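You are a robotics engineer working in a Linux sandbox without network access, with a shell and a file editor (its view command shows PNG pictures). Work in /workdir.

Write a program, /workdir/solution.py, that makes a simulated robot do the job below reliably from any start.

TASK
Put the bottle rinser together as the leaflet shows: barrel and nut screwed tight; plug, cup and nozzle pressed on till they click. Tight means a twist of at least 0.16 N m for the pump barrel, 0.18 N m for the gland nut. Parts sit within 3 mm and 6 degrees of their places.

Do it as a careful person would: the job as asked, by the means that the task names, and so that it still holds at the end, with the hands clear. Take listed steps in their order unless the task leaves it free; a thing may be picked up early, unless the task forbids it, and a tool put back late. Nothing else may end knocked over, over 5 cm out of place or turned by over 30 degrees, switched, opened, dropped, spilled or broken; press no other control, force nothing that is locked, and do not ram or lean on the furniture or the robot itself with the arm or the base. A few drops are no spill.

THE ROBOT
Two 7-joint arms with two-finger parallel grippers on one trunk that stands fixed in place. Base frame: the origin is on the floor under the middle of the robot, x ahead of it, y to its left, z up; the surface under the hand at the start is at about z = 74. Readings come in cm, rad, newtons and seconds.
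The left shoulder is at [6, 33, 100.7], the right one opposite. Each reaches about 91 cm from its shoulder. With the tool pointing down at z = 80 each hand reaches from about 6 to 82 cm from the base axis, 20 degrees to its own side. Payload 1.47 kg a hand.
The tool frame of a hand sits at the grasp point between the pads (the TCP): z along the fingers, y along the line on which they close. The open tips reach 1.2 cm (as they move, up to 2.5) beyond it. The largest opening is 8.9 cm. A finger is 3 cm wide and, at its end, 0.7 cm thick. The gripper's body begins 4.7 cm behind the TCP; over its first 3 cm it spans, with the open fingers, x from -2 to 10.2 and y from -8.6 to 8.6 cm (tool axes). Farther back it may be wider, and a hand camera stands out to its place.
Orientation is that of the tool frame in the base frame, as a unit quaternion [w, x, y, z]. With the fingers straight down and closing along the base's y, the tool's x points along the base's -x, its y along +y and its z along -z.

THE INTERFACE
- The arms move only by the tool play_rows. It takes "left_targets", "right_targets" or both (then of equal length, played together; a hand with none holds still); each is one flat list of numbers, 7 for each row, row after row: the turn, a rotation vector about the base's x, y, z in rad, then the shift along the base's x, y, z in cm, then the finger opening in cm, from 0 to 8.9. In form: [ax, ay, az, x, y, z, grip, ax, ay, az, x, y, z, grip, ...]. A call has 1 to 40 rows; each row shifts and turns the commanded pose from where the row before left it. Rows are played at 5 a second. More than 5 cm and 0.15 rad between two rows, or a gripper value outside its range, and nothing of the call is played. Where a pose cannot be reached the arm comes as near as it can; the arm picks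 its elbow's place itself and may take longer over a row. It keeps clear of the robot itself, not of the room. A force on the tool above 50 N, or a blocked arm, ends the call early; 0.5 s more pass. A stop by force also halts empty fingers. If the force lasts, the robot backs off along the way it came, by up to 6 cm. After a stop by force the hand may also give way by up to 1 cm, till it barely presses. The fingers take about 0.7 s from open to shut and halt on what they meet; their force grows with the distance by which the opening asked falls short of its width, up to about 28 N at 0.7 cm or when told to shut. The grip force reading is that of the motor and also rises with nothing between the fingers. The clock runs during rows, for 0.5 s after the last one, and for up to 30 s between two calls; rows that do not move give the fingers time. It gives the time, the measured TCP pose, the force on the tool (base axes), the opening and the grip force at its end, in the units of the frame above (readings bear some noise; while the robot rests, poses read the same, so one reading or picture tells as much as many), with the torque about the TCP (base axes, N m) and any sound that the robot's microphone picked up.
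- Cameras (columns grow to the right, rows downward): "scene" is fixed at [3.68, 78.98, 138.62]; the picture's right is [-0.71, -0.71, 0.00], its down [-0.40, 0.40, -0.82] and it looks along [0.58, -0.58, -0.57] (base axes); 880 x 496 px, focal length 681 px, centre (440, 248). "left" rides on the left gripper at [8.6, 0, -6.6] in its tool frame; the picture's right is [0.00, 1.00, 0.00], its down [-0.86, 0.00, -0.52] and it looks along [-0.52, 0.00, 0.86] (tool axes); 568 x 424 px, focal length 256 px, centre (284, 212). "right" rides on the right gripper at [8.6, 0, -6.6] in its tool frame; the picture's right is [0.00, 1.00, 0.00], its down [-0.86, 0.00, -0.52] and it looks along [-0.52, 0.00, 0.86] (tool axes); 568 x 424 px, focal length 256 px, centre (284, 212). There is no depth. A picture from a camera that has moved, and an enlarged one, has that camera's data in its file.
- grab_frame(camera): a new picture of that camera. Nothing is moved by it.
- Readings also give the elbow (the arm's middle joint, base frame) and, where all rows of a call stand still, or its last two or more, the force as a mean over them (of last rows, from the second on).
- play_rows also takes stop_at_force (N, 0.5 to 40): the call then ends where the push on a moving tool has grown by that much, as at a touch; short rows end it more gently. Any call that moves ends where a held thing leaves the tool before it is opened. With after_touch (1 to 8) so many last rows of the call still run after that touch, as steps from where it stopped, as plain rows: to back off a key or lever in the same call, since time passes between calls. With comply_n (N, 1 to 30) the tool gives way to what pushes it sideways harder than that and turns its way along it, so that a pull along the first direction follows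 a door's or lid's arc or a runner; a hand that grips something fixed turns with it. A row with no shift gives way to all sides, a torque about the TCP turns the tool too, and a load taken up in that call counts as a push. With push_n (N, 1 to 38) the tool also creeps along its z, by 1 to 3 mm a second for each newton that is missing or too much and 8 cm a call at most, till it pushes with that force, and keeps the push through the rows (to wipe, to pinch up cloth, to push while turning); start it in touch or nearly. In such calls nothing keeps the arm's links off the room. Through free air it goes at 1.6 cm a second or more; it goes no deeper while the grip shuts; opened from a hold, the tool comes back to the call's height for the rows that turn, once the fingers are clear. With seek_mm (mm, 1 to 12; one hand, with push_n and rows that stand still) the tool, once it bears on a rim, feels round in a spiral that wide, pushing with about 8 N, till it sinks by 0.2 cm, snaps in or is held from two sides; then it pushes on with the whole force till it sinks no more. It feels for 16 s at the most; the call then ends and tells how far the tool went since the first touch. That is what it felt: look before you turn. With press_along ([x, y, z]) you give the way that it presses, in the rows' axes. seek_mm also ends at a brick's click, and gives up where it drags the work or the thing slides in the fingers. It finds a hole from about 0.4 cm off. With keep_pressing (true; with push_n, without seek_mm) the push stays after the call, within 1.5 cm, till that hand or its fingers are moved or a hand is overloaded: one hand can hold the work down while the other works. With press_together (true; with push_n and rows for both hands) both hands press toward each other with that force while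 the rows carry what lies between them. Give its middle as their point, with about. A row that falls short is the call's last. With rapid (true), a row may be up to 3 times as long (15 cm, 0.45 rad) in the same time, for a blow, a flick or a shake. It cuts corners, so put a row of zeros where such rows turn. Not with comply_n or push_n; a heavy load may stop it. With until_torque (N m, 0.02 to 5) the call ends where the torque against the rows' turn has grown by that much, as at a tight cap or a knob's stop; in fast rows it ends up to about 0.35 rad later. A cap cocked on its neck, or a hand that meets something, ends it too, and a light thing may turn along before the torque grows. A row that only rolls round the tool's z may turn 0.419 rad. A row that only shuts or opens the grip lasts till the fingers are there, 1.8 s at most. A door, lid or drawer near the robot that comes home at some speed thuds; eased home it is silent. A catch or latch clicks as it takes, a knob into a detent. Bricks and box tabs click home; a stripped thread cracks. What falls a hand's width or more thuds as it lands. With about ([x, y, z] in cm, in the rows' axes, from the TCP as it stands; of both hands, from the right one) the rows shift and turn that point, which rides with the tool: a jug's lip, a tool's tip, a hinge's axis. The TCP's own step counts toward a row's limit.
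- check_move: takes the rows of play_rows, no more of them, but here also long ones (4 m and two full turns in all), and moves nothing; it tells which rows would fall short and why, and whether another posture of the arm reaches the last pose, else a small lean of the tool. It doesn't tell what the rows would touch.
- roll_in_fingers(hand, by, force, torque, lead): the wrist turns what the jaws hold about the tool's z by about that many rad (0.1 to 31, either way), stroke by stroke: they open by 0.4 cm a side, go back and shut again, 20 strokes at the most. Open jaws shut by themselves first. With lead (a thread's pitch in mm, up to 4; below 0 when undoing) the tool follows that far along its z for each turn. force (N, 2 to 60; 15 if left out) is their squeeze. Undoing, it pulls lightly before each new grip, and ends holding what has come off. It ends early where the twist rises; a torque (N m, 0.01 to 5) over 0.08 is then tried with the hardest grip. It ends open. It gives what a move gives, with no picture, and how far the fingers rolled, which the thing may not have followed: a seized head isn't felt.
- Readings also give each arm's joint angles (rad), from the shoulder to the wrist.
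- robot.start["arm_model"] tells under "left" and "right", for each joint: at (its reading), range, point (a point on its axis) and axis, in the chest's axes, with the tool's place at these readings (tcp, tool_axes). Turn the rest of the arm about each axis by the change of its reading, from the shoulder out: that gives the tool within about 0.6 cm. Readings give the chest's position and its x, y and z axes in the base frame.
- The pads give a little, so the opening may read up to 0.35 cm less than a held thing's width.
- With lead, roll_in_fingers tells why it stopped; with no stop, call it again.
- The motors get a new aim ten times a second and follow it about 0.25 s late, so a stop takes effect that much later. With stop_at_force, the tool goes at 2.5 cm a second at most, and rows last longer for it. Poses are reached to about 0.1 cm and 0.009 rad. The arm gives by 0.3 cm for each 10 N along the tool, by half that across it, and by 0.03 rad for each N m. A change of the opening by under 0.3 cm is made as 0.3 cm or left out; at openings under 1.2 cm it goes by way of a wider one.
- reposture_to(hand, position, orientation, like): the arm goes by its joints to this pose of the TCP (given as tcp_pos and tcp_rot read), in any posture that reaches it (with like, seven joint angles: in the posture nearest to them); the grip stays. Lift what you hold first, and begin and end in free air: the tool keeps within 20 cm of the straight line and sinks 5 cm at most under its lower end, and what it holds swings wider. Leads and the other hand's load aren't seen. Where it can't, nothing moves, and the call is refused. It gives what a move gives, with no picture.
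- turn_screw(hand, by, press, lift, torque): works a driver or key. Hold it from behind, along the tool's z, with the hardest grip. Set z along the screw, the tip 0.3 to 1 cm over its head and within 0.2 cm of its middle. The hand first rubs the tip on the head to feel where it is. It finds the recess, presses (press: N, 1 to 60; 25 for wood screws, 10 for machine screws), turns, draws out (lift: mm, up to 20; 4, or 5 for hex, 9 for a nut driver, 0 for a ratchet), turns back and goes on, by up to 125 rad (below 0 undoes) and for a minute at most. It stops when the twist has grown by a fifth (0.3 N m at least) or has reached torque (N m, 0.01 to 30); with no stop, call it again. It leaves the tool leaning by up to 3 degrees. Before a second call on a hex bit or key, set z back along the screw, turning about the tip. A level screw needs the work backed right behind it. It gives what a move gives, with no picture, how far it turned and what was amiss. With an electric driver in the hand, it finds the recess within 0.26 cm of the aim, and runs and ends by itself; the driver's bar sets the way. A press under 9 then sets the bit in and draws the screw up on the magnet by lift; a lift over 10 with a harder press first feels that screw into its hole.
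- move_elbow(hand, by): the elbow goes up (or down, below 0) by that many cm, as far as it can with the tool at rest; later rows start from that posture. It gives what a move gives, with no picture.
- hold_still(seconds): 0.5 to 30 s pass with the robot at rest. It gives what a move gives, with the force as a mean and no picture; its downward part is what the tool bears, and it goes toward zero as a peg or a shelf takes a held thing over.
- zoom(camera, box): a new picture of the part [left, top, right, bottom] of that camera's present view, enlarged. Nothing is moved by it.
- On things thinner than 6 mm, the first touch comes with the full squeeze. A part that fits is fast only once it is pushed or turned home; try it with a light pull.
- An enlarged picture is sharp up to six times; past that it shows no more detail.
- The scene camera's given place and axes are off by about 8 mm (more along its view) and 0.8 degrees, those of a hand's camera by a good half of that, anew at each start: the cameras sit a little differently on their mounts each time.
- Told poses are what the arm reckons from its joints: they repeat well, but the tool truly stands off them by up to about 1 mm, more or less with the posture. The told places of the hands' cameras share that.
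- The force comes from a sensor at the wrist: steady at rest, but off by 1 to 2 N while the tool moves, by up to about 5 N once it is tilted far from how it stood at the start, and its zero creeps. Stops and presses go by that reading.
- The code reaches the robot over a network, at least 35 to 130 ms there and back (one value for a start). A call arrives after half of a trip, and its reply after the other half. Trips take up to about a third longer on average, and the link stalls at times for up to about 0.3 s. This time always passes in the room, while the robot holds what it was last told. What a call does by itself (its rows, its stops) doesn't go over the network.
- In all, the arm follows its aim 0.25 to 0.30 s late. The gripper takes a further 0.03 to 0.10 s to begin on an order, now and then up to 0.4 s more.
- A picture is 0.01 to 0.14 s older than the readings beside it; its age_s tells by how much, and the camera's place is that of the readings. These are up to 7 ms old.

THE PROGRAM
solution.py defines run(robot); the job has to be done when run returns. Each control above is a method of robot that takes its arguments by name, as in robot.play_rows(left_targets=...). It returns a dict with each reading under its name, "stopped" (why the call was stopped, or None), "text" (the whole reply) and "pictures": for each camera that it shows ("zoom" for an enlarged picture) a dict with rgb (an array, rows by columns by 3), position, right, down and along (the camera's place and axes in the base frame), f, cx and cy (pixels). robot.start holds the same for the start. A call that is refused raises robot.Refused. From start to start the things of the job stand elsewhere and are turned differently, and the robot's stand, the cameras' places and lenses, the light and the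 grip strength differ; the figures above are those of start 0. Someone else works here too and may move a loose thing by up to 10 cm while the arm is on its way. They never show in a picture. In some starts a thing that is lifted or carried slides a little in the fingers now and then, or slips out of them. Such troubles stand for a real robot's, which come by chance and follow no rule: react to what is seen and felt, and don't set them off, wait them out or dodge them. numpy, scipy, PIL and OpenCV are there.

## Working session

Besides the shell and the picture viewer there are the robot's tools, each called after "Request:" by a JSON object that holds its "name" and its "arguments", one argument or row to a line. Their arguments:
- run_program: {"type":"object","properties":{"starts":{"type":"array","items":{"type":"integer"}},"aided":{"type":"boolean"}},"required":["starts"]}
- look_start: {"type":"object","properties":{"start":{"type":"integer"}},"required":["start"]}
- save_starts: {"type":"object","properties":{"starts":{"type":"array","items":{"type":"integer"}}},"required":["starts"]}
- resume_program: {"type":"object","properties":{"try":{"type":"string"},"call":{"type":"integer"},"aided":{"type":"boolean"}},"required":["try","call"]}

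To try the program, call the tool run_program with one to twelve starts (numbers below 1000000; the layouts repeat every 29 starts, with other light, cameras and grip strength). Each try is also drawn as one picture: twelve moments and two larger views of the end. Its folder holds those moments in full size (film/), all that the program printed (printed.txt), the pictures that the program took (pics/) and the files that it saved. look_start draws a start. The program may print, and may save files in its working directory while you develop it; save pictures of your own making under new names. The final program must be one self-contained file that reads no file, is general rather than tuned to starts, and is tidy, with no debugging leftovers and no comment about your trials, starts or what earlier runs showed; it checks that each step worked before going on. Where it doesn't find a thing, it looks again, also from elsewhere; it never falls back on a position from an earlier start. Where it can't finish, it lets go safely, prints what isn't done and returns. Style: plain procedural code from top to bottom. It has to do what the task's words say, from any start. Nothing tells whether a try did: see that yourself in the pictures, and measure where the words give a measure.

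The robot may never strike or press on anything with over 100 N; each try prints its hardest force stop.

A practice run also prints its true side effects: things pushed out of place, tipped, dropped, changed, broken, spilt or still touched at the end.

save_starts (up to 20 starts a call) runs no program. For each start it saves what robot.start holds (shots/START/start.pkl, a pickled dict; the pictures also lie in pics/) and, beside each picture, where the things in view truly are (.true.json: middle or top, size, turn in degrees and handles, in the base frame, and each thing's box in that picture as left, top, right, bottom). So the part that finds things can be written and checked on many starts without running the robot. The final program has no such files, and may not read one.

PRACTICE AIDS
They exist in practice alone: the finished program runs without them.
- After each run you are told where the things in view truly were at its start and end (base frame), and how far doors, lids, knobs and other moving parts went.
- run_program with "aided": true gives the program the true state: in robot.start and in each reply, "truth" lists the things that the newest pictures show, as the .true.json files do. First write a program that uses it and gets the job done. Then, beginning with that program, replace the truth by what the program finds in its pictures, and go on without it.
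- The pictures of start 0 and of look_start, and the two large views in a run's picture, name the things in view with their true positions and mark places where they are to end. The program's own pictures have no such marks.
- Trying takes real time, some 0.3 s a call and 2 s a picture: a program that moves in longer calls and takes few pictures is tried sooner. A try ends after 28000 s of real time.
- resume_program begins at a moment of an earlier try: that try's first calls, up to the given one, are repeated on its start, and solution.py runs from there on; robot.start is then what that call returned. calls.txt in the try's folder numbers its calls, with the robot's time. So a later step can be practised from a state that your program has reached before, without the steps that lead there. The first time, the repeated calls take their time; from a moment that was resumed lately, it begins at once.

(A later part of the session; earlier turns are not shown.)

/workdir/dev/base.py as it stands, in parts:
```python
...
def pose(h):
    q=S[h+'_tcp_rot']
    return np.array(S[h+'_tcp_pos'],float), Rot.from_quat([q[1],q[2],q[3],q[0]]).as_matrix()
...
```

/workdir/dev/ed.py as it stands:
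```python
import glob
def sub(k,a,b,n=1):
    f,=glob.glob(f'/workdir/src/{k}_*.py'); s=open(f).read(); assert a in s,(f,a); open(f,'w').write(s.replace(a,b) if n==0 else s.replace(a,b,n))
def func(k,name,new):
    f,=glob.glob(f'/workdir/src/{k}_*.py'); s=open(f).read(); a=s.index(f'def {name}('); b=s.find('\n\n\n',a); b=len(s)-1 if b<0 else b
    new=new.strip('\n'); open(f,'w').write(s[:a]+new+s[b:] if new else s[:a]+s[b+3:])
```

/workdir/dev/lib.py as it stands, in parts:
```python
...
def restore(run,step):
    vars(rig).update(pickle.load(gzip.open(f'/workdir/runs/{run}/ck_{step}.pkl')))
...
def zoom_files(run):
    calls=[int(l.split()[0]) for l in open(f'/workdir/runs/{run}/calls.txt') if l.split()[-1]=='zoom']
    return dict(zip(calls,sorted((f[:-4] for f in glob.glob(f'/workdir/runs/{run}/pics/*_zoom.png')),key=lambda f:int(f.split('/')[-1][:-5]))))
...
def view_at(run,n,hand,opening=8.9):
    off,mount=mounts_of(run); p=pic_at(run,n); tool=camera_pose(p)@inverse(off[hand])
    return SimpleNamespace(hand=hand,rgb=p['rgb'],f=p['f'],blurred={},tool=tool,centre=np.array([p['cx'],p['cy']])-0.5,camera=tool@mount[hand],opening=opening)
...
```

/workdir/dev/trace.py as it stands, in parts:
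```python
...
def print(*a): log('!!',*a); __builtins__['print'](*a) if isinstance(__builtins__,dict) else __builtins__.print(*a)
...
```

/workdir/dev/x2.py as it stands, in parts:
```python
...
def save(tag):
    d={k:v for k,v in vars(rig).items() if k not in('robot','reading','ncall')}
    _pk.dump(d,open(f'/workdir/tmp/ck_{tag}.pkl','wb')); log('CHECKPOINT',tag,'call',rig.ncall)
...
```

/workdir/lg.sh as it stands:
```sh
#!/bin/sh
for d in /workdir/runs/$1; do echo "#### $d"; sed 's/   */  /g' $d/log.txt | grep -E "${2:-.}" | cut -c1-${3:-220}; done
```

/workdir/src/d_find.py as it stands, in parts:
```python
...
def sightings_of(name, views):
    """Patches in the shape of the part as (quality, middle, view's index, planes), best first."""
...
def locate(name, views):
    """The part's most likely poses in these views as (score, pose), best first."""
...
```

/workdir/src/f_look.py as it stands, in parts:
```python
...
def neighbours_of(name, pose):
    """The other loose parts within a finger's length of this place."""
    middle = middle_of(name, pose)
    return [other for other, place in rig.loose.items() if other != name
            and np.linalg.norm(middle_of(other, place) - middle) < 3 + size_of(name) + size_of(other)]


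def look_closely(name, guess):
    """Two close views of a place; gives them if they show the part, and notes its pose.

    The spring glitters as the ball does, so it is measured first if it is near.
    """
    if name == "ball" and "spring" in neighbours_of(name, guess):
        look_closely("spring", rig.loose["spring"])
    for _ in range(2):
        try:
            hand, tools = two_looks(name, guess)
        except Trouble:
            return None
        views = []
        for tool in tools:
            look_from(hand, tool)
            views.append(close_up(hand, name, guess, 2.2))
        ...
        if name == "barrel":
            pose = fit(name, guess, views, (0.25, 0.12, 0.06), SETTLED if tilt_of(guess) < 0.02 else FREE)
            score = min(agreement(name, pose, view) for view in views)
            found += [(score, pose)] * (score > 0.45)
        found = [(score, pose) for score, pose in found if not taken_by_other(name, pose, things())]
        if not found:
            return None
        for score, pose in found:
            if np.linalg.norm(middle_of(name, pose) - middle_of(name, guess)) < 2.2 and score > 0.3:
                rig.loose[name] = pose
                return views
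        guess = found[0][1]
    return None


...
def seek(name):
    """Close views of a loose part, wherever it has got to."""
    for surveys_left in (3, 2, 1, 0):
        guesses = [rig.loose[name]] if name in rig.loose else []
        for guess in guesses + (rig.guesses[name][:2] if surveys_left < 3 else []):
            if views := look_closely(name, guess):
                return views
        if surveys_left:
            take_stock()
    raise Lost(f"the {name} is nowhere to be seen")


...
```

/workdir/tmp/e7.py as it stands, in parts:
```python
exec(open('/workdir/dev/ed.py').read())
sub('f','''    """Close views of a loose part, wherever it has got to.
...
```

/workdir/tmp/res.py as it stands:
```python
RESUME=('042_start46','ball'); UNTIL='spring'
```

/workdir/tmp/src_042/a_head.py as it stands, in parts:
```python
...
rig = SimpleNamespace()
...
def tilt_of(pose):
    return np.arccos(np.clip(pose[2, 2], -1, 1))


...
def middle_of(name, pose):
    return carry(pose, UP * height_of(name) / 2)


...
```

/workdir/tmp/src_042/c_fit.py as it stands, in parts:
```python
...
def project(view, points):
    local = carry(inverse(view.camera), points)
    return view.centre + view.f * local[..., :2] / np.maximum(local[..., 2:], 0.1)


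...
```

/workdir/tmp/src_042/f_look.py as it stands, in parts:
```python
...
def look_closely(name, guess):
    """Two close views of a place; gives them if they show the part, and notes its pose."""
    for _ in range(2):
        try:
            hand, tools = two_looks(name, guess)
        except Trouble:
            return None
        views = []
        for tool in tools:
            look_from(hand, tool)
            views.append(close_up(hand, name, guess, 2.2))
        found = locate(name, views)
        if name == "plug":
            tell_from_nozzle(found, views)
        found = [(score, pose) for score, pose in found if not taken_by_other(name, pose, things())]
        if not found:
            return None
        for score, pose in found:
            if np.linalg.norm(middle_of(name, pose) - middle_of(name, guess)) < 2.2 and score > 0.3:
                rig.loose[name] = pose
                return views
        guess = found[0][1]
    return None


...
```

```bash
cd /workdir && ls runs/044_start68 | head -40; ./lg.sh 044_start68 'parts|look|== |!!' 240 | head -60; cat tmp/q8.py; cat tmp/q3.py
```

```text
calls.txt
ck_ball.pkl
ck_barrel.pkl
ck_bowl.pkl
ck_plug.pkl
ck_seal.pkl
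ck_strainer.pkl
dbg
film
film.png
log.txt
pics
printed.txt
solution.py
#### /workdir/runs/044_start68
[0s #0] == get_ready cpu 0
[91s #58]  parts 14s bowl[62 7] grid[68 31] strainer[45 36] seal[53 26] cup[77 -29] bush[59 -17] nozzle[63 -23] plug[53 -19] nut[66 -32] plunger[74 -19] barrel[77 -8] spring[57 13]!22.2 ball[59 -9]!26.6 missing []
[91s #58] == set_up_bowl bowl cpu 19
[115s #64]  look bowl [62.46 6.72 74.00] t0.0 err[-0.04 0.02 -0.00] tt0 scores [0.84]
[216s #127] == lay_in strainer cpu 22
[230s #134]  look strainer [44.87 36.31 74.00] t0.0 err[-0.03 0.01 0.00] tt0 scores [0.85]
[275s #170] == press_on plug cpu 24
[291s #177]  look plug [52.78 -18.87 75.10] t0.0 err[0.08 -0.07 -0.02] tt0 scores [0.43 0.06]
[349s #226] == lay_in_seal seal cpu 26
[366s #233]  look seal [53.17 26.48 75.00] t0.0 err[-0.03 -0.02 0.05] tt0 scores [0.85]
[391s #252]  look seal [53.17 31.09 75.00] t0.0 err[-0.03 -0.01 0.05] tt0 scores [0.87]
[445s #294] == screw_on barrel cpu 30
[467s #302]  look barrel [77.11 -8.51 75.00] t0.0 err[0.11 -0.11 0.05] tt0 scores [0.78 0.17 0.11]
[513s #330]  look barrel [37.00 -19.83 74.00] t0.0 err[0.10 -0.03 0.05] tt0 scores [0.70 0.06 0.04]
[720s #453] == drop_in ball cpu 39
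[730s #460]  look ball [58.80 -9.10 75.00] t0.0 err[-1.40 26.40 1.00] tt0 scores [0.78 0.34 0.32]
[740s #466] !! the fingers did not close on the ball
[753s #476]  look ball [58.95 -9.10 75.00] t0.0 err[-1.25 26.40 1.00] tt0 scores [0.72 0.31 0.26]
[762s #482] !! the fingers did not close on the ball
[774s #492]  look ball [58.95 -8.65 75.00] t0.0 err[-1.25 26.85 1.00] tt0 scores [0.76 0.34 0.28]
[783s #498] !! the fingers did not close on the ball
[796s #508]  look ball [58.65 -8.35 75.00] t0.0 err[-1.55 27.15 1.00] tt0 scores [0.60 0.34 0.20]
[805s #514] !! the fingers did not close on the ball
[824s #530]  look ball [58.95 -8.35 75.00] t0.0 err[-1.25 27.15 1.00] tt0 scores [0.77 0.33 0.33]
[832s #536]  look ball [59.25 -8.50 75.00] t0.0 err[-0.95 27.00 1.00] tt0 scores [0.76 0.34 0.30]
[841s #542] !! the fingers did not close on the ball
[855s #552]  look ball [58.95 -8.20 75.00] t0.0 err[-1.25 27.30 1.00] tt0 scores [0.54 0.32 0.18]
[864s #558] !! the fingers did not close on the ball
[876s #568]  look ball [58.65 -8.95 75.00] t0.0 err[-1.55 26.55 1.00] tt0 scores [0.72 0.30 0.25]
[886s #574] !! the fingers did not close on the ball
[899s #584]  look ball [58.65 -8.20 75.00] t0.0 err[-1.55 27.30 1.00] tt0 scores [0.65 0.25 0.23]
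[907s #590]  look ball [58.35 -8.20 75.00] t0.0 err[-1.85 27.30 1.00] tt0 scores [0.76 0.34 0.32]
[916s #596] !! the fingers did not close on the ball
[930s #606]  look ball [58.80 -8.35 75.00] t0.0 err[-1.40 27.15 1.00] tt0 scores [0.78 0.29 0.22]
[941s #612] !! the fingers did not close on the ball
[953s #622]  look ball [58.95 -7.90 75.00] t0.0 err[-1.25 27.60 1.00] tt0 scores [0.53 0.31 0.15]
[962s #628] !! the fingers did not close on the ball
[967s #632] == park right cpu 43
[971s #633] !! Not fitted: ball, spring, plunger, bush, nut, grid, cup, nozzle
exec(open('/workdir/dev/lib.py').read())
run="042_start48"
for f in sorted(glob.glob('/workdir/runs/042_start48/survey*.pkl')):
    V=views_in(f); restore(run,'ball'); print(f[-11:],[(round(s,2),p[:2,3].round()) for s,p in ball_places(V)])
exec(open('/workdir/tmp/p1.py').read().split("def desc")[0].split('\n',1)[1])
for s in STARTS:
    D=setup(s); print(s,[(round(float(s),2),'T' if np.linalg.norm(p[:2,3]-D.truth['ball']['centre'][:2])<1 else p[:2,3].round().tolist()) for s,p in ball_places(D.wide)[:4]])
exec(open('/workdir/dev/lib.py').read())
exec(open('/workdir/tmp/p1.py').read().split("def desc")[0].split('\n',1)[1])
for s in map(int,sys.argv[1:]):
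    D=setup(s); out=[]; rig.mishaps=0
    for n,vs in D.close.items():
        if n in('ball','bowl'): continue
        r=locate(n,vs); sc,p=r[0]; e=np.linalg.norm(middle_of(n,p)-D.truth[n]['centre']); dt=np.degrees(tilt_of(p))-D.truth[n]['tilt']
        if e>0.3 or abs(dt)>4 or sc<0.45: out.append(f'{n} {sc:.2f} e{e:.2f} dt{dt:.0f} tt{D.truth[n]["tilt"]} rest{rest_error(n,p):.2f}')
    rig.loose={'bowl':rig.loose['bowl']}; find_parts(D.wide)
    out+=[f'WIDE {n} {np.linalg.norm(middle_of(n,p)-D.truth[n]["centre"]):.1f}' for n,p in rig.loose.items() if np.linalg.norm(middle_of(n,p)-D.truth[n]['centre'])>0.8]+[f'MISSING {n}' for n in COLOURS if n not in rig.loose]
    print(s,' '.join(out),flush=True)
```

```bash
cd /workdir && cat src/g_handle.py
```

```text
# ---------------------------------------------------------------- taking and putting down

# Width between the pads, height of the gripped point, its depth behind the finger tips, and
# the tool's pitches against the part with which it can be fitted.
GRIPS = {"bowl": (2.18, 2.4, 0.8, (0, 0.2)), "strainer": (5.39, 1.6, 0.8, (0, 0.25, -0.25)),
         "plug": (1.8, 1.55, 0.55, (0,)), "seal": (0.66, 0.25, 0.15, (0.6, 0.75)),
         "barrel": (3.42, 4.7, 1.5, (0,)), "ball": (1.4, 0.7, 0.45, (0,)),
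         "spring": (2.15, 3.75, 0.75, (0,)), "plunger": (0.89, 7.8, 1.6, (0, 0.25, -0.25, 0.45)),
         "bush": (1.81, 1.75, 0.45, (0,)), "nut": (4.2, 1.2, 0.4, (0,)),
         "grid": (5.5, 1.75, 0.33, (-0.65,)), "cup": (5.4, 3.1, 0.5, (0, 0.2)),
         "nozzle": (1.7, 1.1, 0.6, (0,))}
# Heights at which a part may be gripped just to turn it over or to bring it nearer.
SPARE_LEVELS = {"strainer": (1.2, 2.0), "plug": (1.5, 2.05), "seal": (), "barrel": (3.75, 5.0),
                "ball": (0.7,), "spring": (2.25, 3.3), "plunger": (5.8,), "bush": (1.6, 1.95),
                "nut": (0.8, 1.3), "grid": (1.75,), "cup": (3.05,), "nozzle": (0.9, 1.55), "bowl": ()}
SQUEEZED_TO = {"spring": 1.8}
MOST_LEAN = 1.02


def hold_of(name, pitch, level, aside, depth):
    """The part's pose in the tool frame when the pads take it across its axis."""
    axes = pointing_down((0, 0, 0), 0, pitch)[:3, :3].T
    return frame([aside, 0, tip_reach(GRIPS[name][0]) - depth], axes) @ frame(-level * UP)


def pitch_of(held):
    return np.arctan2(held[0, 2], -held[2, 2])


def wall_hold(pitch, side, depth):
    """The seal stays round only if it is held by its wall; a finger's corner fits into its hole."""
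    corner = frame([-1.5, 0, tip_reach(GRIPS["seal"][0])], pointing_down((0, 0, 0), 0, pitch)[:3, :3].T)
    return corner @ frame([-depth / np.tan(2 * pitch), 1.46 * side, depth - height_of("seal")])


def fitting_holds(name):
    """Holds with which the part can be fitted, as (price, held); the best one comes first."""
    _, level, depth, pitches = GRIPS[name]
    if name == "seal":
        return [(0, wall_hold(pitch, side, level + depth)) for pitch in pitches for side in (-1, 1)]
    asides = {"grid": (0.9,), "plug": (0,), "ball": (0, 0.6, -0.6, 1, -1)}.get(name, (0, 0.6, -0.6))
    return [(abs(pitch) + abs(aside) + 5 * higher, hold_of(name, pitch, level, aside, depth - higher))
            for pitch in pitches for aside in asides for higher in (0, 0.1)]


def spare_holds(name, pitches):
    return [(0.3 * index + 0.4 * abs(aside) + 0.5 * (0.9 - depth), hold_of(name, pitch, level, aside, depth))
            for index, level in enumerate(SPARE_LEVELS[name]) for pitch in pitches
            for aside in (0, -0.65, 0.65, -1.05, 1.05) for depth in (0.9, 0.5, 0.22)]


def openings_for(name):
    """The fingers' opening on their way to the part, and on it."""
    width = GRIPS[name][0]
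    return width + (1.0 if name == "seal" else 1.2), SQUEEZED_TO.get(name, width)


def stays_up(name, pose, tool):
    """Whether the finger tips and the camera stay above the level that the part lies on."""
    shut = openings_for(name)[1]
    corners = [(x, y * (shut / 2 + 0.7), tip_reach(shut)) for x in (-1.5, 1.5) for y in (-1, 1)]
    return carry(tool, corners + [(11.5, 0, -5)])[:, 2].min() > lowest_of(name, pose) - 0.05


def grasps_of(name, pose, holds):
    """Yields the ways to take a part with one of these holds as (hand, held, tool), best first."""
    level = turn(UP * np.arctan2(pose[1, 2], pose[0, 2])) @ turn([0, tilt_of(pose), 0])
    spun = [frame(pose[:3, 3], level @ turn(UP * spin)) for spin in YAWS]
    points, options = np.r_[obstacles(name), points_of(name, pose)], []
    for price, held in holds:
        for tool in np.array(spun) @ inverse(held):
            lean, roll = np.arccos(np.clip(-tool[2, 2], -1, 1)), abs(tool[2, 1])
            if lean < MOST_LEAN and roll < 0.55 and stays_up(name, pose, tool):
                options += [(price + 0.4 * lean + roll + effort(hand, tool), hand, held, tool)
                            for hand in HANDS if within_reach(hand, tool)]
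    return cheapest_first(options, lambda hand, _, tool: tightness(hand, tool, openings_for(name), points))


def room_round(spots, name):
    """How far the part would be from the boards and the other parts at these spots, up to 6 cm."""
    rims = [carry(pose, line_edges(rim_of(board))[0]) for board, pose in rig.boards.items()]
    points = np.concatenate(rims + [obstacles(name)[::3]])
    gaps = np.linalg.norm(spots[:, None, :2] - points[:, :2], axis=2).min(axis=1)
    return np.minimum(gaps - size_of(name), 6)


def free_spots(name, hand):
    """Two places on the bare table in front of the hand, well away from everything."""
    spots = np.array([(x, y * SIDE[hand], TABLE) for x in (34, 37, 40, 43) for y in range(2, 32, 2)])
    room = room_round(spots, name)
    score = room - 0.05 * np.abs(spots[:, :2] - [40, 20 * SIDE[hand]]).sum(axis=1)
    return [spots[index] for index in np.argsort(-score)[:4:3] if room[index] > 1]


def places_for(name, hand, held, lean):
    """Yields tool poses of this lean that put the held part on a free spot, best first."""
    points, options = obstacles(name), []
    level = pointing_down((0, 0, 0), 0, lean)
    if abs(lean) > MOST_LEAN or not stays_up(name, level @ held, level):
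        return iter(())
    for index, spot in enumerate(free_spots(name, hand)):
        for yaw in YAWS:
            tool = pointing_down((0, 0, 0), yaw, lean)
            below = [*middle_of(name, tool @ held)[:2], lowest_of(name, tool @ held)]
            tool = shifted(tool, spot - below)
            options.append((0.5 * index + effort(hand, tool), tool))
    found = cheapest_first(options, lambda tool: tightness(hand, tool, openings_for(name), points))
    return (tool for tool, in found)


def plan_standing(name, pose):
    """A grasp of the part and a pose that then stands it on a free spot, or None."""
    pitches = (0, 0.25, -0.25, 0.45, -0.45, 0.62, -0.62, 0.8, -0.8, 0.96, -0.96)
    holds = [(price + 0.3 * abs(pitch_of(held)), held) for price, held in spare_holds(name, pitches)
             if stays_up(name, np.eye(4), inverse(held))]
    for hand, held, tool in islice(grasps_of(name, pose, fitting_holds(name) + holds), 12):
        for place in places_for(name, hand, held, pitch_of(held)):
            return hand, held, tool, place
    return None


def laying_leans(name, held, tilt):
    """The tool's leans at which it can set the part down with this tilt."""
    leans = [(pitch_of(held) + sign * tilt + np.pi) % (2 * np.pi) - np.pi for sign in (-1, 1)]
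    tools = {lean: pointing_down((0, 0, 0), 0, lean) for lean in leans if abs(lean) < MOST_LEAN}
    return [lean for lean, tool in tools.items() if stays_up(name, tool @ held, tool)]


def plan_laying(name, pose):
    """A grasp of the part and a pose that lays it down so that it can be stood up next.

    A part that stands on its head is at least tilted so far that it settles on its side.
    """
    tilt = tilt_of(pose)
    pitches = [sign * tilt + lean for sign in (-1, 1) for lean in (0, 0.3, -0.3, 0.6, -0.6, 0.95, -0.95)]
    for lying in [tilt] if 0.8 < tilt < 1.9 else (np.pi / 2, 1.9, 2.2):
        holds = [hold for hold in spare_holds(name, pitches) if laying_leans(name, hold[1], lying)]
        for hand, held, tool in islice(grasps_of(name, pose, holds), 30):
            for lean in laying_leans(name, held, lying):
                for place in islice(places_for(name, hand, held, lean), 0, 24, 3):
                    if tilt > 1.9 or plan_standing(name, place @ held):
                        return hand, held, tool, place
    return None


def held_pose(hand):
    return tool_pose(hand) @ rig.held[hand][1]


def is_gripped(hand, name):
    """Whether the fingers stand as far apart as they do on this part; the cup gives a little."""
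    expected = GRIPS[name][0] - (0.35 if name == "cup" else 0.1)
    return abs(opening_of(hand) - expected) < (0.2 if name == "spring" else 0.4)


def refit_held(hand):
    """Refits the pose of the part between the pads to a new picture; tells whether it is seen.

    One picture says little about distance, so unless the part has slid or swung round, it is
    moved only across the line of sight.
    """
    name, held = rig.held[hand]
    view = close_up(hand, name, shifted(held_pose(hand), -0.3 * UP), 1)
    pose, gripped = view.tool @ held, carry(view.tool, [0, 0, tip_reach(GRIPS[name][0]) - 0.4])
    sight, across = unit(gripped - view.camera[:3, 3]), view.tool[:3, 1]
    basis = frame(gripped, np.c_[np.cross(across, sight), across, sight])

    def refitted(start, swing=1e-4):
        slack = (0.1, 0.05, 0.3 if name == "seal" else 1e-4, 1e-4, swing, 1e-4)
        return start if name == "spring" else fit(name, start, [view], (0.1, 0.05, 0.03), slack, basis)

    options = [(0, refitted(pose))]
    if name == "seal":
        options += [(0, refitted(shifted(pose, off * basis[:3, 0]))) for off in (-0.45, -0.3, -0.15, 0.15, 0.3)]
    for slide in np.arange(-0.55, GRIPS[name][2] + 0.9, 0.17) if name != "seal" else ():
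        slid = fit(name, shifted(pose, -slide * UP), [view], (0.1, 0.05, 0.03), (1e-4, 1e-4, 0.3) + (1e-4,) * 3)
        if abs(slid[2, 3] - pose[2, 3]) > 0.15:
            options.append((0.04, refitted(slid)))
    for swing in (0, 0.15, -0.15) if name not in ("spring", "seal") else ():
        swung = refitted(basis @ frame(axes=turn([0, swing, 0])) @ inverse(basis) @ pose, 0.1)
        angle = np.linalg.norm(difference(swung, pose)[:3])
        if angle > 0.02:
            options.append((0.06 + 0.4 * angle, swung))
    score, pose = max(((agreement(name, option, view) - doubt, option) for doubt, option in options),
                      key=lambda option: option[0])
    if score > 0.25:
        rig.held[hand] = name, inverse(view.tool) @ pose
    return score > 0.25 or name == "spring"


def is_held(hand):
    """Whether the part is between the pads as it should be."""
    name = rig.held[hand][0]
    return is_gripped(hand, name) and (name in ("bowl", "ball", "cup") or refit_held(hand))


def see_held(hand):
    if not is_held(hand):
        raise Trouble(f"the {rig.held[hand][0]} is not held as it should be")


def take(name, hand, held, tool, views):
    """Grips a loose part and lifts it a little."""
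    pose, (wide, shut) = rig.loose[name], openings_for(name)
    top = points_of(name, pose)[:, 2].max() if name != "bowl" else TABLE + 6
    back = approach_of(tool) * np.clip(top + 2 - carry(tool, hand_points(round(shut, 1)))[:, 2].min(), 2, 7)
    travel(hand, shifted(tool, back), min(wide + 2, OPEN))
    rest(hand)
    if name not in ("spring", "ball"):
        view, others = close_up(hand, name, pose), things(name)
        again = fit(name, pose, views + [view], (0.12, 0.06), SETTLED if tilt_of(pose) < 0.02 else FREE,
                    others=others)
        if agreement(name, again, view, others) < 0.35:
            again = fit(name, again, [view], (0.2, 0.1, 0.05), (0.15, 0.15) + (1e-4,) * 4, view.camera, others)
        if agreement(name, again, view, others) > 0.19:
            tool, pose = again @ inverse(pose) @ tool, again
        elif rig.mishaps % 4 < 3:
            raise Trouble(f"the {name} is no longer where it was")
    rig.grip[hand] = wide
    go(hand, [shifted(tool, back)] * 3)
    move(hand, tool, 1.0, stop_at_force=6)
    rest(hand)
    if np.linalg.norm((tool_pose(hand) - tool)[:3, 3]) > 0.45:
        raise Trouble(f"the fingers met something on their way to the {name}")
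    truly = inverse(tool_pose(hand)) @ pose
    set_grip(hand, SQUEEZED_TO.get(name, 0))
    if not is_gripped(hand, name):
        raise Trouble(f"the fingers did not close on the {name}")
    rig.held[hand] = name, shifted(truly, (held - truly)[:3] @ [0, 0, GRIPS[name][1], 1] * [0, 1, 0])
    del rig.loose[name]
    go(hand, [shifted(rig.aim[hand], 2.5 * approach_of(tool))], 0.7)
    rest(hand)
    see_held(hand)


def release(hand, opening, lift):
    """Lets the part go, first only loosely so that the pads still guide it, and draws back."""
    name = rig.held[hand][0]
    rig.held[hand] = None
    if name != "seal":
        set_grip(hand, max(GRIPS[name][0], opening_of(hand)) + 0.4)
    set_grip(hand, max(opening, opening_of(hand) + 0.4))
    go(hand, [shifted(rig.aim[hand], lift * approach_of(rig.aim[hand]))], 1.5)


def lower(hand, goal, beyond):
    """Goes down to the goal and a little beyond it, till the tool touches something."""
    if not move(hand, shifted(goal, 0.7 * UP), 0.5, stop_at_force=3)["stopped"]:
        move(hand, shifted(goal, -beyond * UP), 0.2, stop_at_force=2.5)
    rest(hand)


def put_down(hand, place):
    """Sets the held part on the table from about this pose of the tool."""
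    name = rig.held[hand][0]
    travel(hand, shifted(place, 2.5 * UP))
    rest(hand)
    beyond = 0.3 if is_held(hand) else 1.2
    held = rig.held[hand][1]
    if tilt_of(place @ held) < 0.3:
        place = upright_over(held, (place @ held)[:3, 3], place)
    lower(hand, shifted(place, UP * (TABLE - lowest_of(name, place @ held))), beyond)
    rig.loose[name] = shifted(held_pose(hand), UP * (TABLE - lowest_of(name, held_pose(hand))))
    release(hand, openings_for(name)[0] + (0.6 if name != "seal" else 0), 3)


def upright_over(held, target, like):
    """The tool pose nearest to the given one that holds the part upright with its foot there."""
    tool = frame(axes=tipped((like @ held)[:3, 2]).T @ like[:3, :3])
    return shifted(tool, target - (tool @ held)[:3, 3])


def shift_seal(pose):
    """Takes the seal round its outside, too lightly to squash it, and sets it down a little aside."""
    points, middle = obstacles("seal"), middle_of("seal", pose)
    start = np.array([*middle[:2], lowest_of("seal", pose)])
    spots = start + 4.5 * CIRCLE
    floors = floor_under(spots[:, None] + np.r_[2.2 * CIRCLE, CIRCLE])
    room = np.linalg.norm(spots[:, None, :2] - points[:, :2], axis=2).min(axis=1, initial=6)
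    best = np.argmax(room - 5 * np.ptp(floors, axis=1) - abs(floors.max(axis=1) - start[2]))
    end = np.array([*spots[best, :2], floors[best].max()])
    tools = [pointing_down(start + UP * (tip_reach(3.5) + 0.05), yaw) for yaw in YAWS]
    options = [(effort(hand, tool), hand, tool) for hand in HANDS for tool in tools]
    for hand, tool in cheapest_first(options, lambda hand, tool: tightness(hand, tool, (4.6, 3.5), points)):
        travel(hand, shifted(tool, 2.5 * UP), 4.6)
        lower(hand, tool, 0)
        set_grip(hand, 3.42)
        over = shifted(tool, UP * (max(end[2] - start[2], 0) + 1.1))
        play(hand, rows_through(hand, [over, shifted(over, (end - start) * [1, 1, 0])], 0.8))
        lower(hand, shifted(rig.aim[hand], UP * (end[2] - start[2] + tool[2, 3] - rig.aim[hand][2, 3])), -0.1)
        set_grip(hand, 4.6)
        rig.loose["seal"] = frame([*rig.aim[hand][:2, 3], end[2]])
        return rise(hand, rig.aim[hand][2, 3] + 3)
    raise Trouble("the fingers can't get at the seal")


def lift_out(name, pose):
    """Takes a part that lies hemmed in by its two ends, and lays it on a free spot."""
    length, points = height_of(name), obstacles(name)
    openings, azimuth = (min(length + 1, OPEN), length), np.arctan2(pose[1, 2], pose[0, 2])
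    middle = [*middle_of(name, pose)[:2], lowest_of(name, pose) + 0.3 + tip_reach(length)]
    tools = [pointing_down(middle, azimuth + side * np.pi / 2) @ frame([aside, 0, 0])
             for side in (-1, 1) for aside in (0, 0.6, -0.6, 1.1, -1.1)]
    options = [(effort(hand, tool) + np.linalg.norm(tool[:3, 3] - middle), hand, tool)
               for hand in HANDS for tool in tools if abs(pose[2, 2]) < 0.6 and length < OPEN]
    for hand, tool in cheapest_first(options, lambda hand, tool: tightness(hand, tool, openings, points)):
        for place in places_for(name, hand, inverse(tool) @ pose, 0):
            travel(hand, shifted(tool, 7 * UP), openings[0])
            lower(hand, tool, 0)
            set_grip(hand, length - 0.5)
            rig.held[hand] = name, inverse(tool) @ rig.loose.pop(name)
            return put_down(hand, place)
    raise Trouble(f"the fingers can't get at the {name}")


def fetch(name):
    """Gets the part into a hand, ready to be fitted; stands it up or frees it first if it has to."""
    if rig.mishaps in (2, 4, 7) and name in rig.loose:
        doubt(name)
    for _ in range(6):
        views = seek(name)
        pose = rig.loose[name]
        for hand, held, tool in grasps_of(name, pose, fitting_holds(name)):
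            take(name, hand, held, tool, views)
            return hand
        if name == "seal":
            shift_seal(pose)
        elif plan := plan_standing(name, pose) or plan_laying(name, pose):
            take(name, *plan[:3], views)
            put_down(plan[0], plan[3])
        else:
            lift_out(name, pose)
    raise Trouble(f"the {name} won't come to lie as it should")
```

```bash
cd /workdir && head -62 runs/044_start68/calls.txt | awk '{printf "%s:%s ", $1,$NF}'; echo; cat src/b_arm.py | sed -n 1,144p | grep -n "def view_of" -A16; grep -n "def view_of" -A14 src/*.py | head -40; cat dev/sh.py
```

```text
1:reposture_to 2:reposture_to 3:play_rows 4:hold_still 5:zoom 6:zoom 7:zoom 8:zoom 9:play_rows 10:hold_still 11:zoom 12:zoom 13:zoom 14:zoom 15:play_rows 16:hold_still 17:zoom 18:zoom 19:zoom 20:zoom 21:play_rows 22:play_rows 23:hold_still 24:zoom 25:zoom 26:zoom 27:zoom 28:play_rows 29:hold_still 30:zoom 31:zoom 32:zoom 33:zoom 34:play_rows 35:hold_still 36:zoom 37:play_rows 38:hold_still 39:zoom 40:play_rows 41:hold_still 42:zoom 43:play_rows 44:hold_still 45:zoom 46:play_rows 47:play_rows 48:hold_still 49:zoom 50:play_rows 51:hold_still 52:zoom 53:play_rows 54:hold_still 55:zoom 56:play_rows 57:hold_still 58:zoom 59:play_rows 60:hold_still 61:zoom 62:play_rows 
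src/c_fit.py:9:def view_of(hand, picture):
src/c_fit.py-10-    """A hand camera's picture with its calibrated camera and the tool's pose."""
src/c_fit.py-11-    tool = frame(rig.reading[hand + "_tcp_pos"], camera_pose(picture)[:3, :3] @ CAMERA_AXES.T)
src/c_fit.py-12-    return SimpleNamespace(hand=hand, rgb=picture["rgb"], f=picture["f"], blurred={}, tool=tool,
src/c_fit.py-13-                           centre=np.array([picture["cx"], picture["cy"]]) - 0.5,
src/c_fit.py-14-                           camera=tool @ rig.mount[hand], opening=opening_of(hand))
src/c_fit.py-15-
src/c_fit.py-16-
src/c_fit.py-17-def project(view, points):
src/c_fit.py-18-    local = carry(inverse(view.camera), points)
src/c_fit.py-19-    return view.centre + view.f * local[..., :2] / np.maximum(local[..., 2:], 0.1)
src/c_fit.py-20-
src/c_fit.py-21-
src/c_fit.py-22-def zoom_on(hand, middle, radius):
src/c_fit.py-23-    """An enlarged picture that shows a ball of this radius round the middle."""
import sys,glob
from PIL import Image
# usage: sh.py run first last [pattern] ; several runs separated by commas
ims=[]
for r in sys.argv[1].split(','):
    for d in sorted(glob.glob(f'/workdir/runs/{r}')):
        for f in sorted(glob.glob(d+'/dbg/*.jpg')):
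            n=int(f.split('/')[-1][:4])
            if int(sys.argv[2])<=n<=int(sys.argv[3]) and (len(sys.argv)<5 or any(p in f.split('/')[-1] for p in sys.argv[4].split(','))): ims.append(Image.open(f))
ims=ims[:25]; c=min(5,len(ims)); r=(len(ims)+c-1)//c; S=Image.new('RGB',(378*c,282*r))
for k,i in enumerate(ims): S.paste(i,(378*(k%c),282*(k//c)))
S.save('/workdir/tmp/a.png')
```

```bash
cd /workdir && cat >> dev/lib.py <<'E'
def first_survey(run):
    calls=sorted(zoom_files(run))[:20]; V=[]
    for k in range(5):
        t=[view_at(run,n,'left' if k<3 else 'right') for n in calls[4*k:4*k+4]]
        t[0].rgb=np.vstack([np.hstack([x.rgb for x in t[j:j+2]]) for j in (0,2)]); V.append(t[0])
    return V
E
cat > tmp/q9.py <<'E'
exec(open('/workdir/dev/lib.py').read())
run="044_start68"
restore(run,'bowl'); V=first_survey(run)
print({n:middle_of(n,p).round(1).tolist() for n,p in rig.loose.items()})
print([ (middle_of('spring',p).round(1).tolist(),round(tilt_of(p),2)) for p in rig.guesses['spring']])
for s,p in locate('spring',V): print(round(s,2),middle_of('spring',p).round(1),round(tilt_of(p),2))
for q,m,i,_ in sightings_of('spring',V)[:25]: print(' ',round(q,2),m.round(1),i)
ims=[]
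for v in V:
    for pt in ([59.2,-9.4,77],[57,13,75]):
        c=project(v,np.array(pt,float)).astype(int)
        im=np.pad(v.rgb,((150,150),(150,150),(0,0)))
        if 0<c[0]<v.rgb.shape[1] and 0<c[1]<v.rgb.shape[0]: ims.append(im[c[1]:c[1]+300,c[0]:c[0]+300])
Image.fromarray(np.hstack(ims)).save('tmp/a.png')
E
python3 tmp/q9.py
```

```text
{'bowl': [62.5, 6.7, 77.0], 'grid': [68.4, 31.5, 76.2], 'strainer': [44.8, 36.3, 75.2], 'seal': [53.1, 26.5, 75.3], 'cup': [77.3, -28.8, 76.8], 'bush': [58.8, -16.9, 76.1], 'nozzle': [62.5, -22.5, 76.3], 'plug': [52.8, -18.9, 76.3], 'nut': [65.9, -32.4, 75.4], 'plunger': [73.7, -19.2, 79.7], 'barrel': [76.9, -8.3, 78.8], 'spring': [56.5, 12.6, 76.5], 'ball': [58.8, -9.0, 75.7]}
[([59.3, -9.5, 77.2], np.float64(0.0)), ([73.3, -18.7, 76.3], np.float64(0.78)), ([45.8, 34.5, 76.5], np.float64(0.32))]
0.37 [59.2 -9.5 77.2] 0.0
0.37 [56.5 12.5 76.7] 0.58
0.29 [ 72.9 -18.   76.9] 0.75
0.22 [45.8 34.5 76.5] 0.32
  0.97 [59.2 -9.9 76.5] 3
  0.96 [ 59.2 -10.   76.3] 3
  0.86 [ 59.3 -10.3  75.9] 3
  0.73 [59.2 -9.6 76.6] 3
  0.73 [59.3 -9.9 76.1] 3
  0.66 [56.5 12.5 76.9] 2
  0.65 [45.3 36.5 75.3] 2
  0.58 [ 72.8 -18.   77.2] 3
  0.53 [45.3 35.5 74.9] 2
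  0.52 [ 59.3 -10.2  76.1] 3
  0.5 [ 80.2 -10.9  76.7] 3
  0.47 [ 81.  -11.1  76.5] 3
  0.47 [57.9 15.5 76.1] 2
  0.46 [58.8 14.5 77.3] 2
  0.44 [ 74.4 -21.3  76.8] 3
  0.43 [56.3 14.2 75. ] 2
  0.41 [82.1 -8.  76.7] 2
  0.41 [45.2 33.6 75.5] 1
  0.41 [58.5 -8.3 75.6] 4
  0.4 [60.1 -8.8 76.8] 4
  0.39 [53.6 23.7 76.9] 2
  0.39 [66.5 35.3 76.4] 2
  0.37 [ 55.6 -69.6  77.1] 4
  0.36 [72.3 34.1 76. ] 2
  0.36 [45.3 40.4 75.6] 1
```

View /workdir/tmp/a.png

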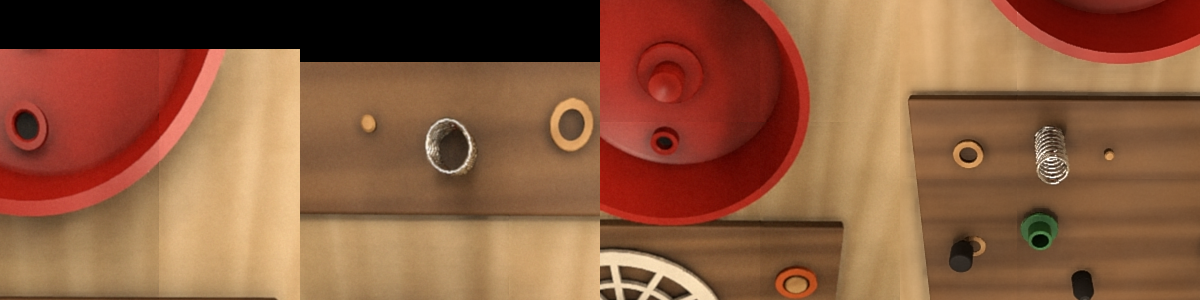

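```bash
cd /workdir && cat runs/03[789]*/log.txt runs/04*/log.txt | grep "look spring" | sed 's/.*look spring//' | awk '{print}' | cut -c1-130 | sort -t's' -k2 | awk -F'scores' '{print $2, "|", $1}' | sort | head -70
```

```text
 [0.07 0.07 0.06] |  None 
 [0.09 0.08 0.08] |  None 
 [0.25 0.11 0.10] |  None 
 [0.25 0.24 0.24] |  None 
 [0.27 0.08 0.07] |  None 
 [0.27 0.22 0.21] |  None 
 [0.27 0.26 0.10] |  None 
 [0.29 0.25 0.25] |  None 
 [0.30 0.26 0.24] |  None 
 [0.30 0.28 0.18] |  None 
 [0.32 0.26 0.26] |  None 
 [0.33 0.29 0.27] |  None 
 [0.33 0.33 0.31] |  [35.66 5.08 75.45] t44.4 err[-0.70 1.86 -2.34] tt0 
 [0.35 0.32 0.09] |  None 
 [0.37 0.31 0.27] |  None 
 [0.39 0.34 0.07] |  None 
 [0.40 0.09 0.08] |  None 
 [0.40 0.31 0.08] |  [32.73 4.11 75.26] t39.2 err[-0.94 1.58 -2.39] tt0 
 [0.49 0.33 0.33] |  None 
 [0.62 0.29 0.09] |  [37.71 -2.79 75.87] t90.0 err[0.01 0.06 -0.03] tt90 
 [0.62] |  [49.57 6.30 75.07] t90.0 err[0.13 -0.13 0.07] tt90 
 [0.63] |  [67.64 1.66 76.07] t90.0 err[-0.04 0.00 0.07] tt90 
 [0.64 0.08 0.08] |  [49.35 -10.70 75.07] t90.0 err[0.11 0.08 0.07] tt90 
 [0.69 0.19] |  [41.65 21.75 75.07] t90.0 err[0.16 0.06 0.07] tt90 
 [0.72 0.39 0.05] |  [45.01 5.91 75.07] t90.0 err[0.05 -0.07 0.07] tt90 
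 [0.75 0.10 0.09] |  [49.28 -10.75 75.07] t90.0 err[0.04 0.03 0.07] tt90 
 [0.76 0.06] |  [56.10 -37.56 73.94] t3.6 err[-0.11 0.05 -0.01] tt0 
 [0.79 0.05] |  [56.15 -37.55 73.99] t3.6 err[-0.06 0.06 0.04] tt0 
 [0.80 0.18 0.09] |  [50.58 -19.94 75.00] t0.0 err[-0.02 -0.04 0.05] tt0 
 [0.82 0.06] |  [69.66 2.18 75.00] t0.0 err[-0.04 -0.02 0.05] tt0 
 [0.82 0.20 0.07] |  [50.76 1.56 75.00] t0.0 err[-0.04 -0.04 0.05] tt0 
 [0.82 0.23 0.20] |  [63.71 -14.87 75.00] t0.0 err[0.01 0.03 0.05] tt0 
 [0.82 0.30 0.25] |  [61.09 -21.37 75.00] t0.0 err[-0.01 0.03 0.05] tt0 
 [0.83 0.07 0.07] |  [63.75 -14.85 75.00] t0.0 err[0.05 0.05 0.05] tt0 
 [0.83 0.25 0.16] |  [58.75 -2.02 75.00] t0.0 err[-0.05 -0.02 0.05] tt0 
 [0.84 0.08 0.08] |  [58.67 -14.82 75.00] t0.0 err[-0.03 -0.02 0.05] tt0 
 [0.85 0.07] |  [58.57 -14.94 75.00] t0.0 err[-0.13 -0.14 0.05] tt0 
 [0.85 0.22 0.10] |  [61.07 -21.36 75.00] t0.0 err[-0.03 0.04 0.05] tt0 
 [0.86 0.07 0.05] |  [69.68 2.21 75.00] t0.0 err[-0.02 0.01 0.05] tt0 
 [0.86 0.09 0.09] |  [58.82 -2.13 75.00] t0.0 err[0.02 -0.13 0.05] tt0 
 [0.87 0.08] |  [64.07 -25.81 74.00] t0.0 err[0.07 0.09 0.05] tt0 
 [0.87 0.12 0.07] |  [50.73 -20.01 75.00] t0.0 err[0.13 -0.01 0.05] tt0 
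 [0.87 0.23 0.18] |  [56.48 -23.73 75.00] t0.0 err[-0.02 0.07 0.05] tt0 
 [0.87] |  [65.90 -24.99 74.00] t0.0 err[0.00 0.01 0.05] tt0 
 [0.88 0.09 0.09] |  [63.63 -9.78 75.00] t0.0 err[-0.07 0.02 0.05] tt0 
 [0.88] |  [40.06 25.91 74.00] t0.0 err[-0.04 -0.09 0.05] tt0 
 [0.88] |  [45.16 5.88 75.07] t90.0 err[0.19 0.00 0.07] tt90 
 [0.89 0.18 0.14] |  [56.43 -23.79 75.00] t0.0 err[-0.07 0.01 0.05] tt0 
 [0.89] |  [50.99 -30.13 74.00] t0.0 err[0.09 0.07 0.05] tt0 
 [0.89] |  [63.60 -9.82 75.00] t0.0 err[0.00 -0.02 0.05] tt0 
 [0.90 0.07 0.07] |  [56.50 -23.76 75.00] t0.0 err[-0.00 0.04 0.05] tt0 
 [0.90 0.08 0.08] |  [59.22 -9.36 75.00] t0.0 err[0.02 0.04 0.05] tt0 
 [0.90 0.09 0.07] |  [59.92 -2.70 75.00] t0.0 err[0.02 0.00 0.05] tt0 
 [0.90 0.24 0.23] |  [58.00 -13.65 75.00] t0.0 err[-0.00 -0.05 0.05] tt0 
 [0.90] |  [39.98 20.01 74.00] t0.0 err[-0.02 0.01 0.05] tt180 
 [0.90] |  [54.11 -22.99 75.00] t0.0 err[-0.09 0.01 0.05] tt0 
 [0.91 0.09 0.09] |  [63.73 -9.88 75.00] t0.0 err[0.03 -0.08 0.05] tt0 
 [0.91] |  [40.07 -23.91 74.00] t0.0 err[0.07 -0.01 0.05] tt0 
 [0.92 0.08 0.07] |  [61.91 -9.88 75.00] t0.0 err[0.01 0.02 0.05] tt0 
 [0.92 0.18 0.13] |  [63.70 -9.84 75.00] t0.0 err[-0.00 -0.04 0.05] tt0 
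 [0.92 0.25 0.18] |  [50.61 -19.94 75.00] t0.0 err[0.01 -0.04 0.05] tt0 
 [0.93 0.09 0.09] |  [63.66 -9.88 75.00] t0.0 err[0.06 -0.08 0.05] tt0 
 [0.93 0.10 0.10] |  [59.85 -2.75 75.00] t0.0 err[-0.05 -0.05 0.05] tt0 
 [0.93] |  [39.88 25.87 74.00] t0.0 err[0.08 -0.03 0.05] tt0 
 [0.93] |  [57.96 -13.56 75.00] t0.0 err[-0.04 0.04 0.05] tt0 
 [0.93] |  [65.99 -24.88 74.00] t0.0 err[0.09 0.12 0.05] tt0 
 [0.94 0.16 0.13] |  [61.91 -9.88 75.00] t0.0 err[0.01 0.02 0.05] tt0 
 [0.94] |  [54.16 -22.94 75.00] t0.0 err[-0.04 0.06 0.05] tt0 
 [0.95 0.07 0.06] |  [64.08 -25.91 74.00] t0.0 err[0.08 -0.01 0.05] tt0 
 [0.95 0.14 0.13] |  [57.94 -13.57 75.00] t0.0 err[-0.06 0.03 0.05] tt0 
```

```bash
cd /workdir && cat runs/03[789]*/log.txt runs/04*/log.txt | grep "look ball" | sed 's/.*look ball//' | awk -F'scores' '{print $2, "|", $1}' | sort | cut -c1-110 | head -90
```

```text
 [0.07 0.07 0.06] |  None 
 [0.10 0.07 0.06] |  None 
 [0.11 0.11 0.09] |  None 
 [0.12 0.10 0.05] |  None 
 [0.12 0.10 0.09] |  None 
 [0.12 0.11 0.09] |  None 
 [0.14 0.06 0.06] |  None 
 [0.14 0.13 0.10] |  None 
 [0.15 0.13 0.08] |  None 
 [0.16 0.13 0.11] |  None 
 [0.17 0.15 0.10] |  None 
 [0.18 0.17 0.11] |  None 
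 [0.30 0.18 0.16] |  [55.80 -23.05 75.00] t0.0 err[5.70 -2.45 0.00] tt0 
 [0.35 0.20 0.16] |  [55.35 -23.05 75.00] t0.0 err[5.25 -2.45 0.00] tt0 
 [0.38 0.21 0.12] |  [55.50 -23.20 75.00] t0.0 err[5.40 -2.60 0.00] tt0 
 [0.39 0.17 0.12] |  [55.50 -23.20 75.00] t0.0 err[5.40 -2.60 0.00] tt0 
 [0.39 0.24 0.13] |  [54.90 -23.35 75.00] t0.0 err[4.80 -2.75 0.00] tt0 
 [0.43 0.16 0.09] |  [55.80 -23.05 75.00] t0.0 err[5.70 -2.45 0.00] tt0 
 [0.46 0.08 0.05] |  [49.95 -20.50 75.00] t0.0 err[-0.15 0.10 0.00] tt0 
 [0.48 0.16 0.14] |  [55.80 -23.05 75.00] t0.0 err[5.70 -2.45 0.00] tt0 
 [0.49 0.06 0.03] |  None 
 [0.53 0.31 0.15] |  [58.95 -7.90 75.00] t0.0 err[-1.25 27.60 1.00] tt0 
 [0.54 0.04 0.04] |  [49.95 -20.65 75.00] t0.0 err[-0.15 -0.05 0.00] tt0 
 [0.54 0.07 0.06] |  [57.15 -23.05 75.00] t0.0 err[7.05 -2.45 0.00] tt0 
 [0.54 0.16 0.04] |  [56.85 -22.90 75.00] t0.0 err[6.75 -2.30 0.00] tt0 
 [0.54 0.32 0.18] |  [58.95 -8.20 75.00] t0.0 err[-1.25 27.30 1.00] tt0 
 [0.56 0.04 0.04] |  [46.65 -6.40 74.00] t0.0 err[0.05 -0.10 0.00] tt54 
 [0.58 0.05 0.04] |  [50.10 -13.15 75.00] t0.0 err[-0.20 0.05 0.00] tt0 
 [0.58 0.05 0.04] |  [50.25 -13.15 75.00] t0.0 err[-0.05 0.05 0.00] tt0 
 [0.58 0.09 0.07] |  [57.15 -23.05 75.00] t0.0 err[7.05 -2.45 0.00] tt0 
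 [0.60 0.03 0.03] |  [52.05 -23.80 74.00] t0.0 err[-0.15 0.10 0.00] tt0 
 [0.60 0.34 0.20] |  [58.65 -8.35 75.00] t0.0 err[-1.55 27.15 1.00] tt0 
 [0.61 0.09 0.04] |  [48.60 2.15 74.00] t0.0 err[-0.10 -0.05 0.00] tt22 
 [0.62 0.03 0.03] |  [60.15 -35.35 74.00] t0.0 err[-0.05 0.15 0.00] tt0 
 [0.65 0.05 0.05] |  [49.95 -26.05 75.00] t0.0 err[-0.25 0.05 0.00] tt0 
 [0.65 0.06 0.03] |  [51.90 -23.80 74.00] t0.0 err[-0.30 0.10 0.00] tt0 
 [0.65 0.25 0.23] |  [58.65 -8.20 75.00] t0.0 err[-1.55 27.30 1.00] tt0 
 [0.66 0.05 0.04] |  [50.10 -26.05 75.00] t0.0 err[-0.10 0.05 0.00] tt0 
 [0.67 0.04 0.03] |  [40.05 -19.90 74.00] t0.0 err[-0.15 -0.00 0.00] tt1 
 [0.67 0.04 0.04] |  [50.70 -10.45 75.00] t0.0 err[-0.00 -0.05 0.00] tt0 
 [0.68 0.04 0.03] |  [63.00 -30.70 75.00] t0.0 err[-0.10 -0.00 0.00] tt0 
 [0.69 0.04 0.03] |  [40.05 -19.90 74.00] t0.0 err[-0.15 0.10 0.00] tt1 
 [0.69 0.06 0.05] |  [50.10 -6.55 75.00] t0.0 err[-0.20 -0.05 0.00] tt0 
 [0.70 0.06 0.05] |  [50.55 -10.30 75.00] t0.0 err[-0.15 0.10 0.00] tt0 
 [0.71 0.04 0.03] |  [59.10 -10.60 75.00] t0.0 err[-0.30 0.10 0.00] tt0 
 [0.71 0.04 0.04] |  [50.70 -10.45 75.00] t0.0 err[-0.00 -0.05 0.00] tt0 
 [0.72 0.03 0.03] |  [62.85 -30.70 75.00] t0.0 err[-0.25 -0.00 0.00] tt0 
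 [0.72 0.04 0.03] |  [61.35 -14.05 75.00] t0.0 err[-0.15 0.15 0.00] tt0 
 [0.72 0.04 0.03] |  [65.55 -5.95 75.00] t0.0 err[-0.15 -0.05 0.00] tt0 
 [0.72 0.05 0.03] |  [60.60 -18.10 75.00] t0.0 err[-0.20 -0.00 0.00] tt0 
 [0.72 0.30 0.25] |  [58.65 -8.95 75.00] t0.0 err[-1.55 26.55 1.00] tt0 
 [0.72 0.31 0.26] |  [58.95 -9.10 75.00] t0.0 err[-1.25 26.40 1.00] tt0 
 [0.73 0.03 0.03] |  [65.55 -5.80 75.00] t0.0 err[-0.15 0.10 0.00] tt0 
 [0.73 0.05 0.03] |  [60.60 -18.10 75.00] t0.0 err[-0.20 -0.00 0.00] tt0 
 [0.73 0.09 0.06] |  [53.40 -26.65 75.00] t0.0 err[-0.20 0.05 0.00] tt0 
 [0.73 0.09 0.06] |  [53.40 -26.65 75.00] t0.0 err[-0.20 0.05 0.00] tt0 
 [0.74 0.08 0.04] |  [56.40 -1.45 75.00] t0.0 err[-0.20 -0.05 0.00] tt0 
 [0.75 0.03 0.03] |  [57.15 -15.25 75.00] t0.0 err[-0.05 0.05 0.00] tt0 
 [0.75 0.04 0.03] |  [55.20 -26.20 75.00] t0.0 err[-0.20 0.10 0.00] tt0 
 [0.75 0.04 0.03] |  [65.55 -5.95 75.00] t0.0 err[-0.15 -0.05 0.00] tt0 
 [0.75 0.05 0.04] |  [61.35 -14.05 75.00] t0.0 err[-0.15 0.15 0.00] tt0 
 [0.75 0.14 0.04] |  [56.25 -10.60 75.00] t0.0 err[-0.25 0.10 0.00] tt0 
 [0.76 0.04 0.03] |  [57.00 -15.40 75.00] t0.0 err[-0.20 -0.00 0.00] tt0 
 [0.76 0.04 0.04] |  [57.00 -15.25 75.00] t0.0 err[-0.20 0.05 0.00] tt0 
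 [0.76 0.05 0.03] |  [59.25 -10.60 75.00] t0.0 err[-0.15 0.10 0.00] tt0 
 [0.76 0.08 0.05] |  [56.55 -1.45 75.00] t0.0 err[-0.05 -0.05 0.00] tt0 
 [0.76 0.34 0.28] |  [58.95 -8.65 75.00] t0.0 err[-1.25 26.85 1.00] tt0 
 [0.76 0.34 0.30] |  [59.25 -8.50 75.00] t0.0 err[-0.95 27.00 1.00] tt0 
 [0.76 0.34 0.32] |  [58.35 -8.20 75.00] t0.0 err[-1.85 27.30 1.00] tt0 
 [0.77 0.03 0.03] |  [64.65 -17.05 75.00] t0.0 err[-0.15 0.05 0.00] tt0 
 [0.77 0.04 0.03] |  [64.65 -17.05 75.00] t0.0 err[-0.15 0.05 0.00] tt0 
 [0.77 0.33 0.33] |  [58.95 -8.35 75.00] t0.0 err[-1.25 27.15 1.00] tt0 
 [0.78 0.04 0.03] |  [67.20 -9.10 75.00] t0.0 err[-0.10 -0.00 0.00] tt0 
 [0.78 0.05 0.03] |  [55.20 -26.20 75.00] t0.0 err[-0.20 0.10 0.00] tt0 
 [0.78 0.09 0.03] |  [56.40 -1.45 75.00] t0.0 err[-0.20 -0.05 0.00] tt0 
 [0.78 0.14 0.04] |  [56.25 -10.60 75.00] t0.0 err[-0.25 0.10 0.00] tt0 
 [0.78 0.29 0.22] |  [58.80 -8.35 75.00] t0.0 err[-1.40 27.15 1.00] tt0 
 [0.78 0.34 0.32] |  [58.80 -9.10 75.00] t0.0 err[-1.40 26.40 1.00] tt0 
 [0.79 0.04 0.03] |  [67.20 -9.10 75.00] t0.0 err[-0.10 -0.00 0.00] tt0 
 [0.80 0.08 0.05] |  [52.95 0.80 75.00] t0.0 err[-0.25 -0.00 0.00] tt0 
 [0.81 0.13 0.08] |  [53.10 0.80 75.00] t0.0 err[-0.10 -0.00 0.00] tt0 
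```

```bash
cd /workdir && cat > tmp/e.py <<'E'
exec(open('/workdir/dev/ed.py').read())
sub('f','''    """Two close views of a place; gives them if they show the part, and notes its pose.

    The spring glitters as the ball does, so it is measured first if it is near.
    """
    if name == "ball" and "spring" in neighbours_of(name, guess):
        look_closely("spring", rig.loose["spring"])
    for _ in range(2):''','''    """Two close views of a place; gives them if they show the part, and notes its pose."""
    enough = 0.5 if name == "spring" else 0.3
    for _ in range(2):''')
sub('f','< 2.2 and score > 0.3:','< 2.2 and score > enough:')
sub('f','''    """Close views of a loose part, wherever it has got to."""
    for surveys_left in (3, 2, 1, 0):
''','''    """Close views of a loose part, wherever it has got to.

    The spring glitters as the ball does, so its place has to be known before the ball is sought.
    """
    for surveys_left in (3, 2, 1, 0):
        if name == "ball":
            seek("spring")
''')
E
python3 tmp/e.py && echo "RESUME=('044_start68','ball'); UNTIL='spring'" > tmp/res.py && ./mk.sh dev/tools.py dev/trace.py tmp/res.py && cat mk.sh
```

```text
#!/bin/sh
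cd /workdir
cat src/[a-h]_*.py "$@" > solution.py
python3 -m py_compile solution.py
```

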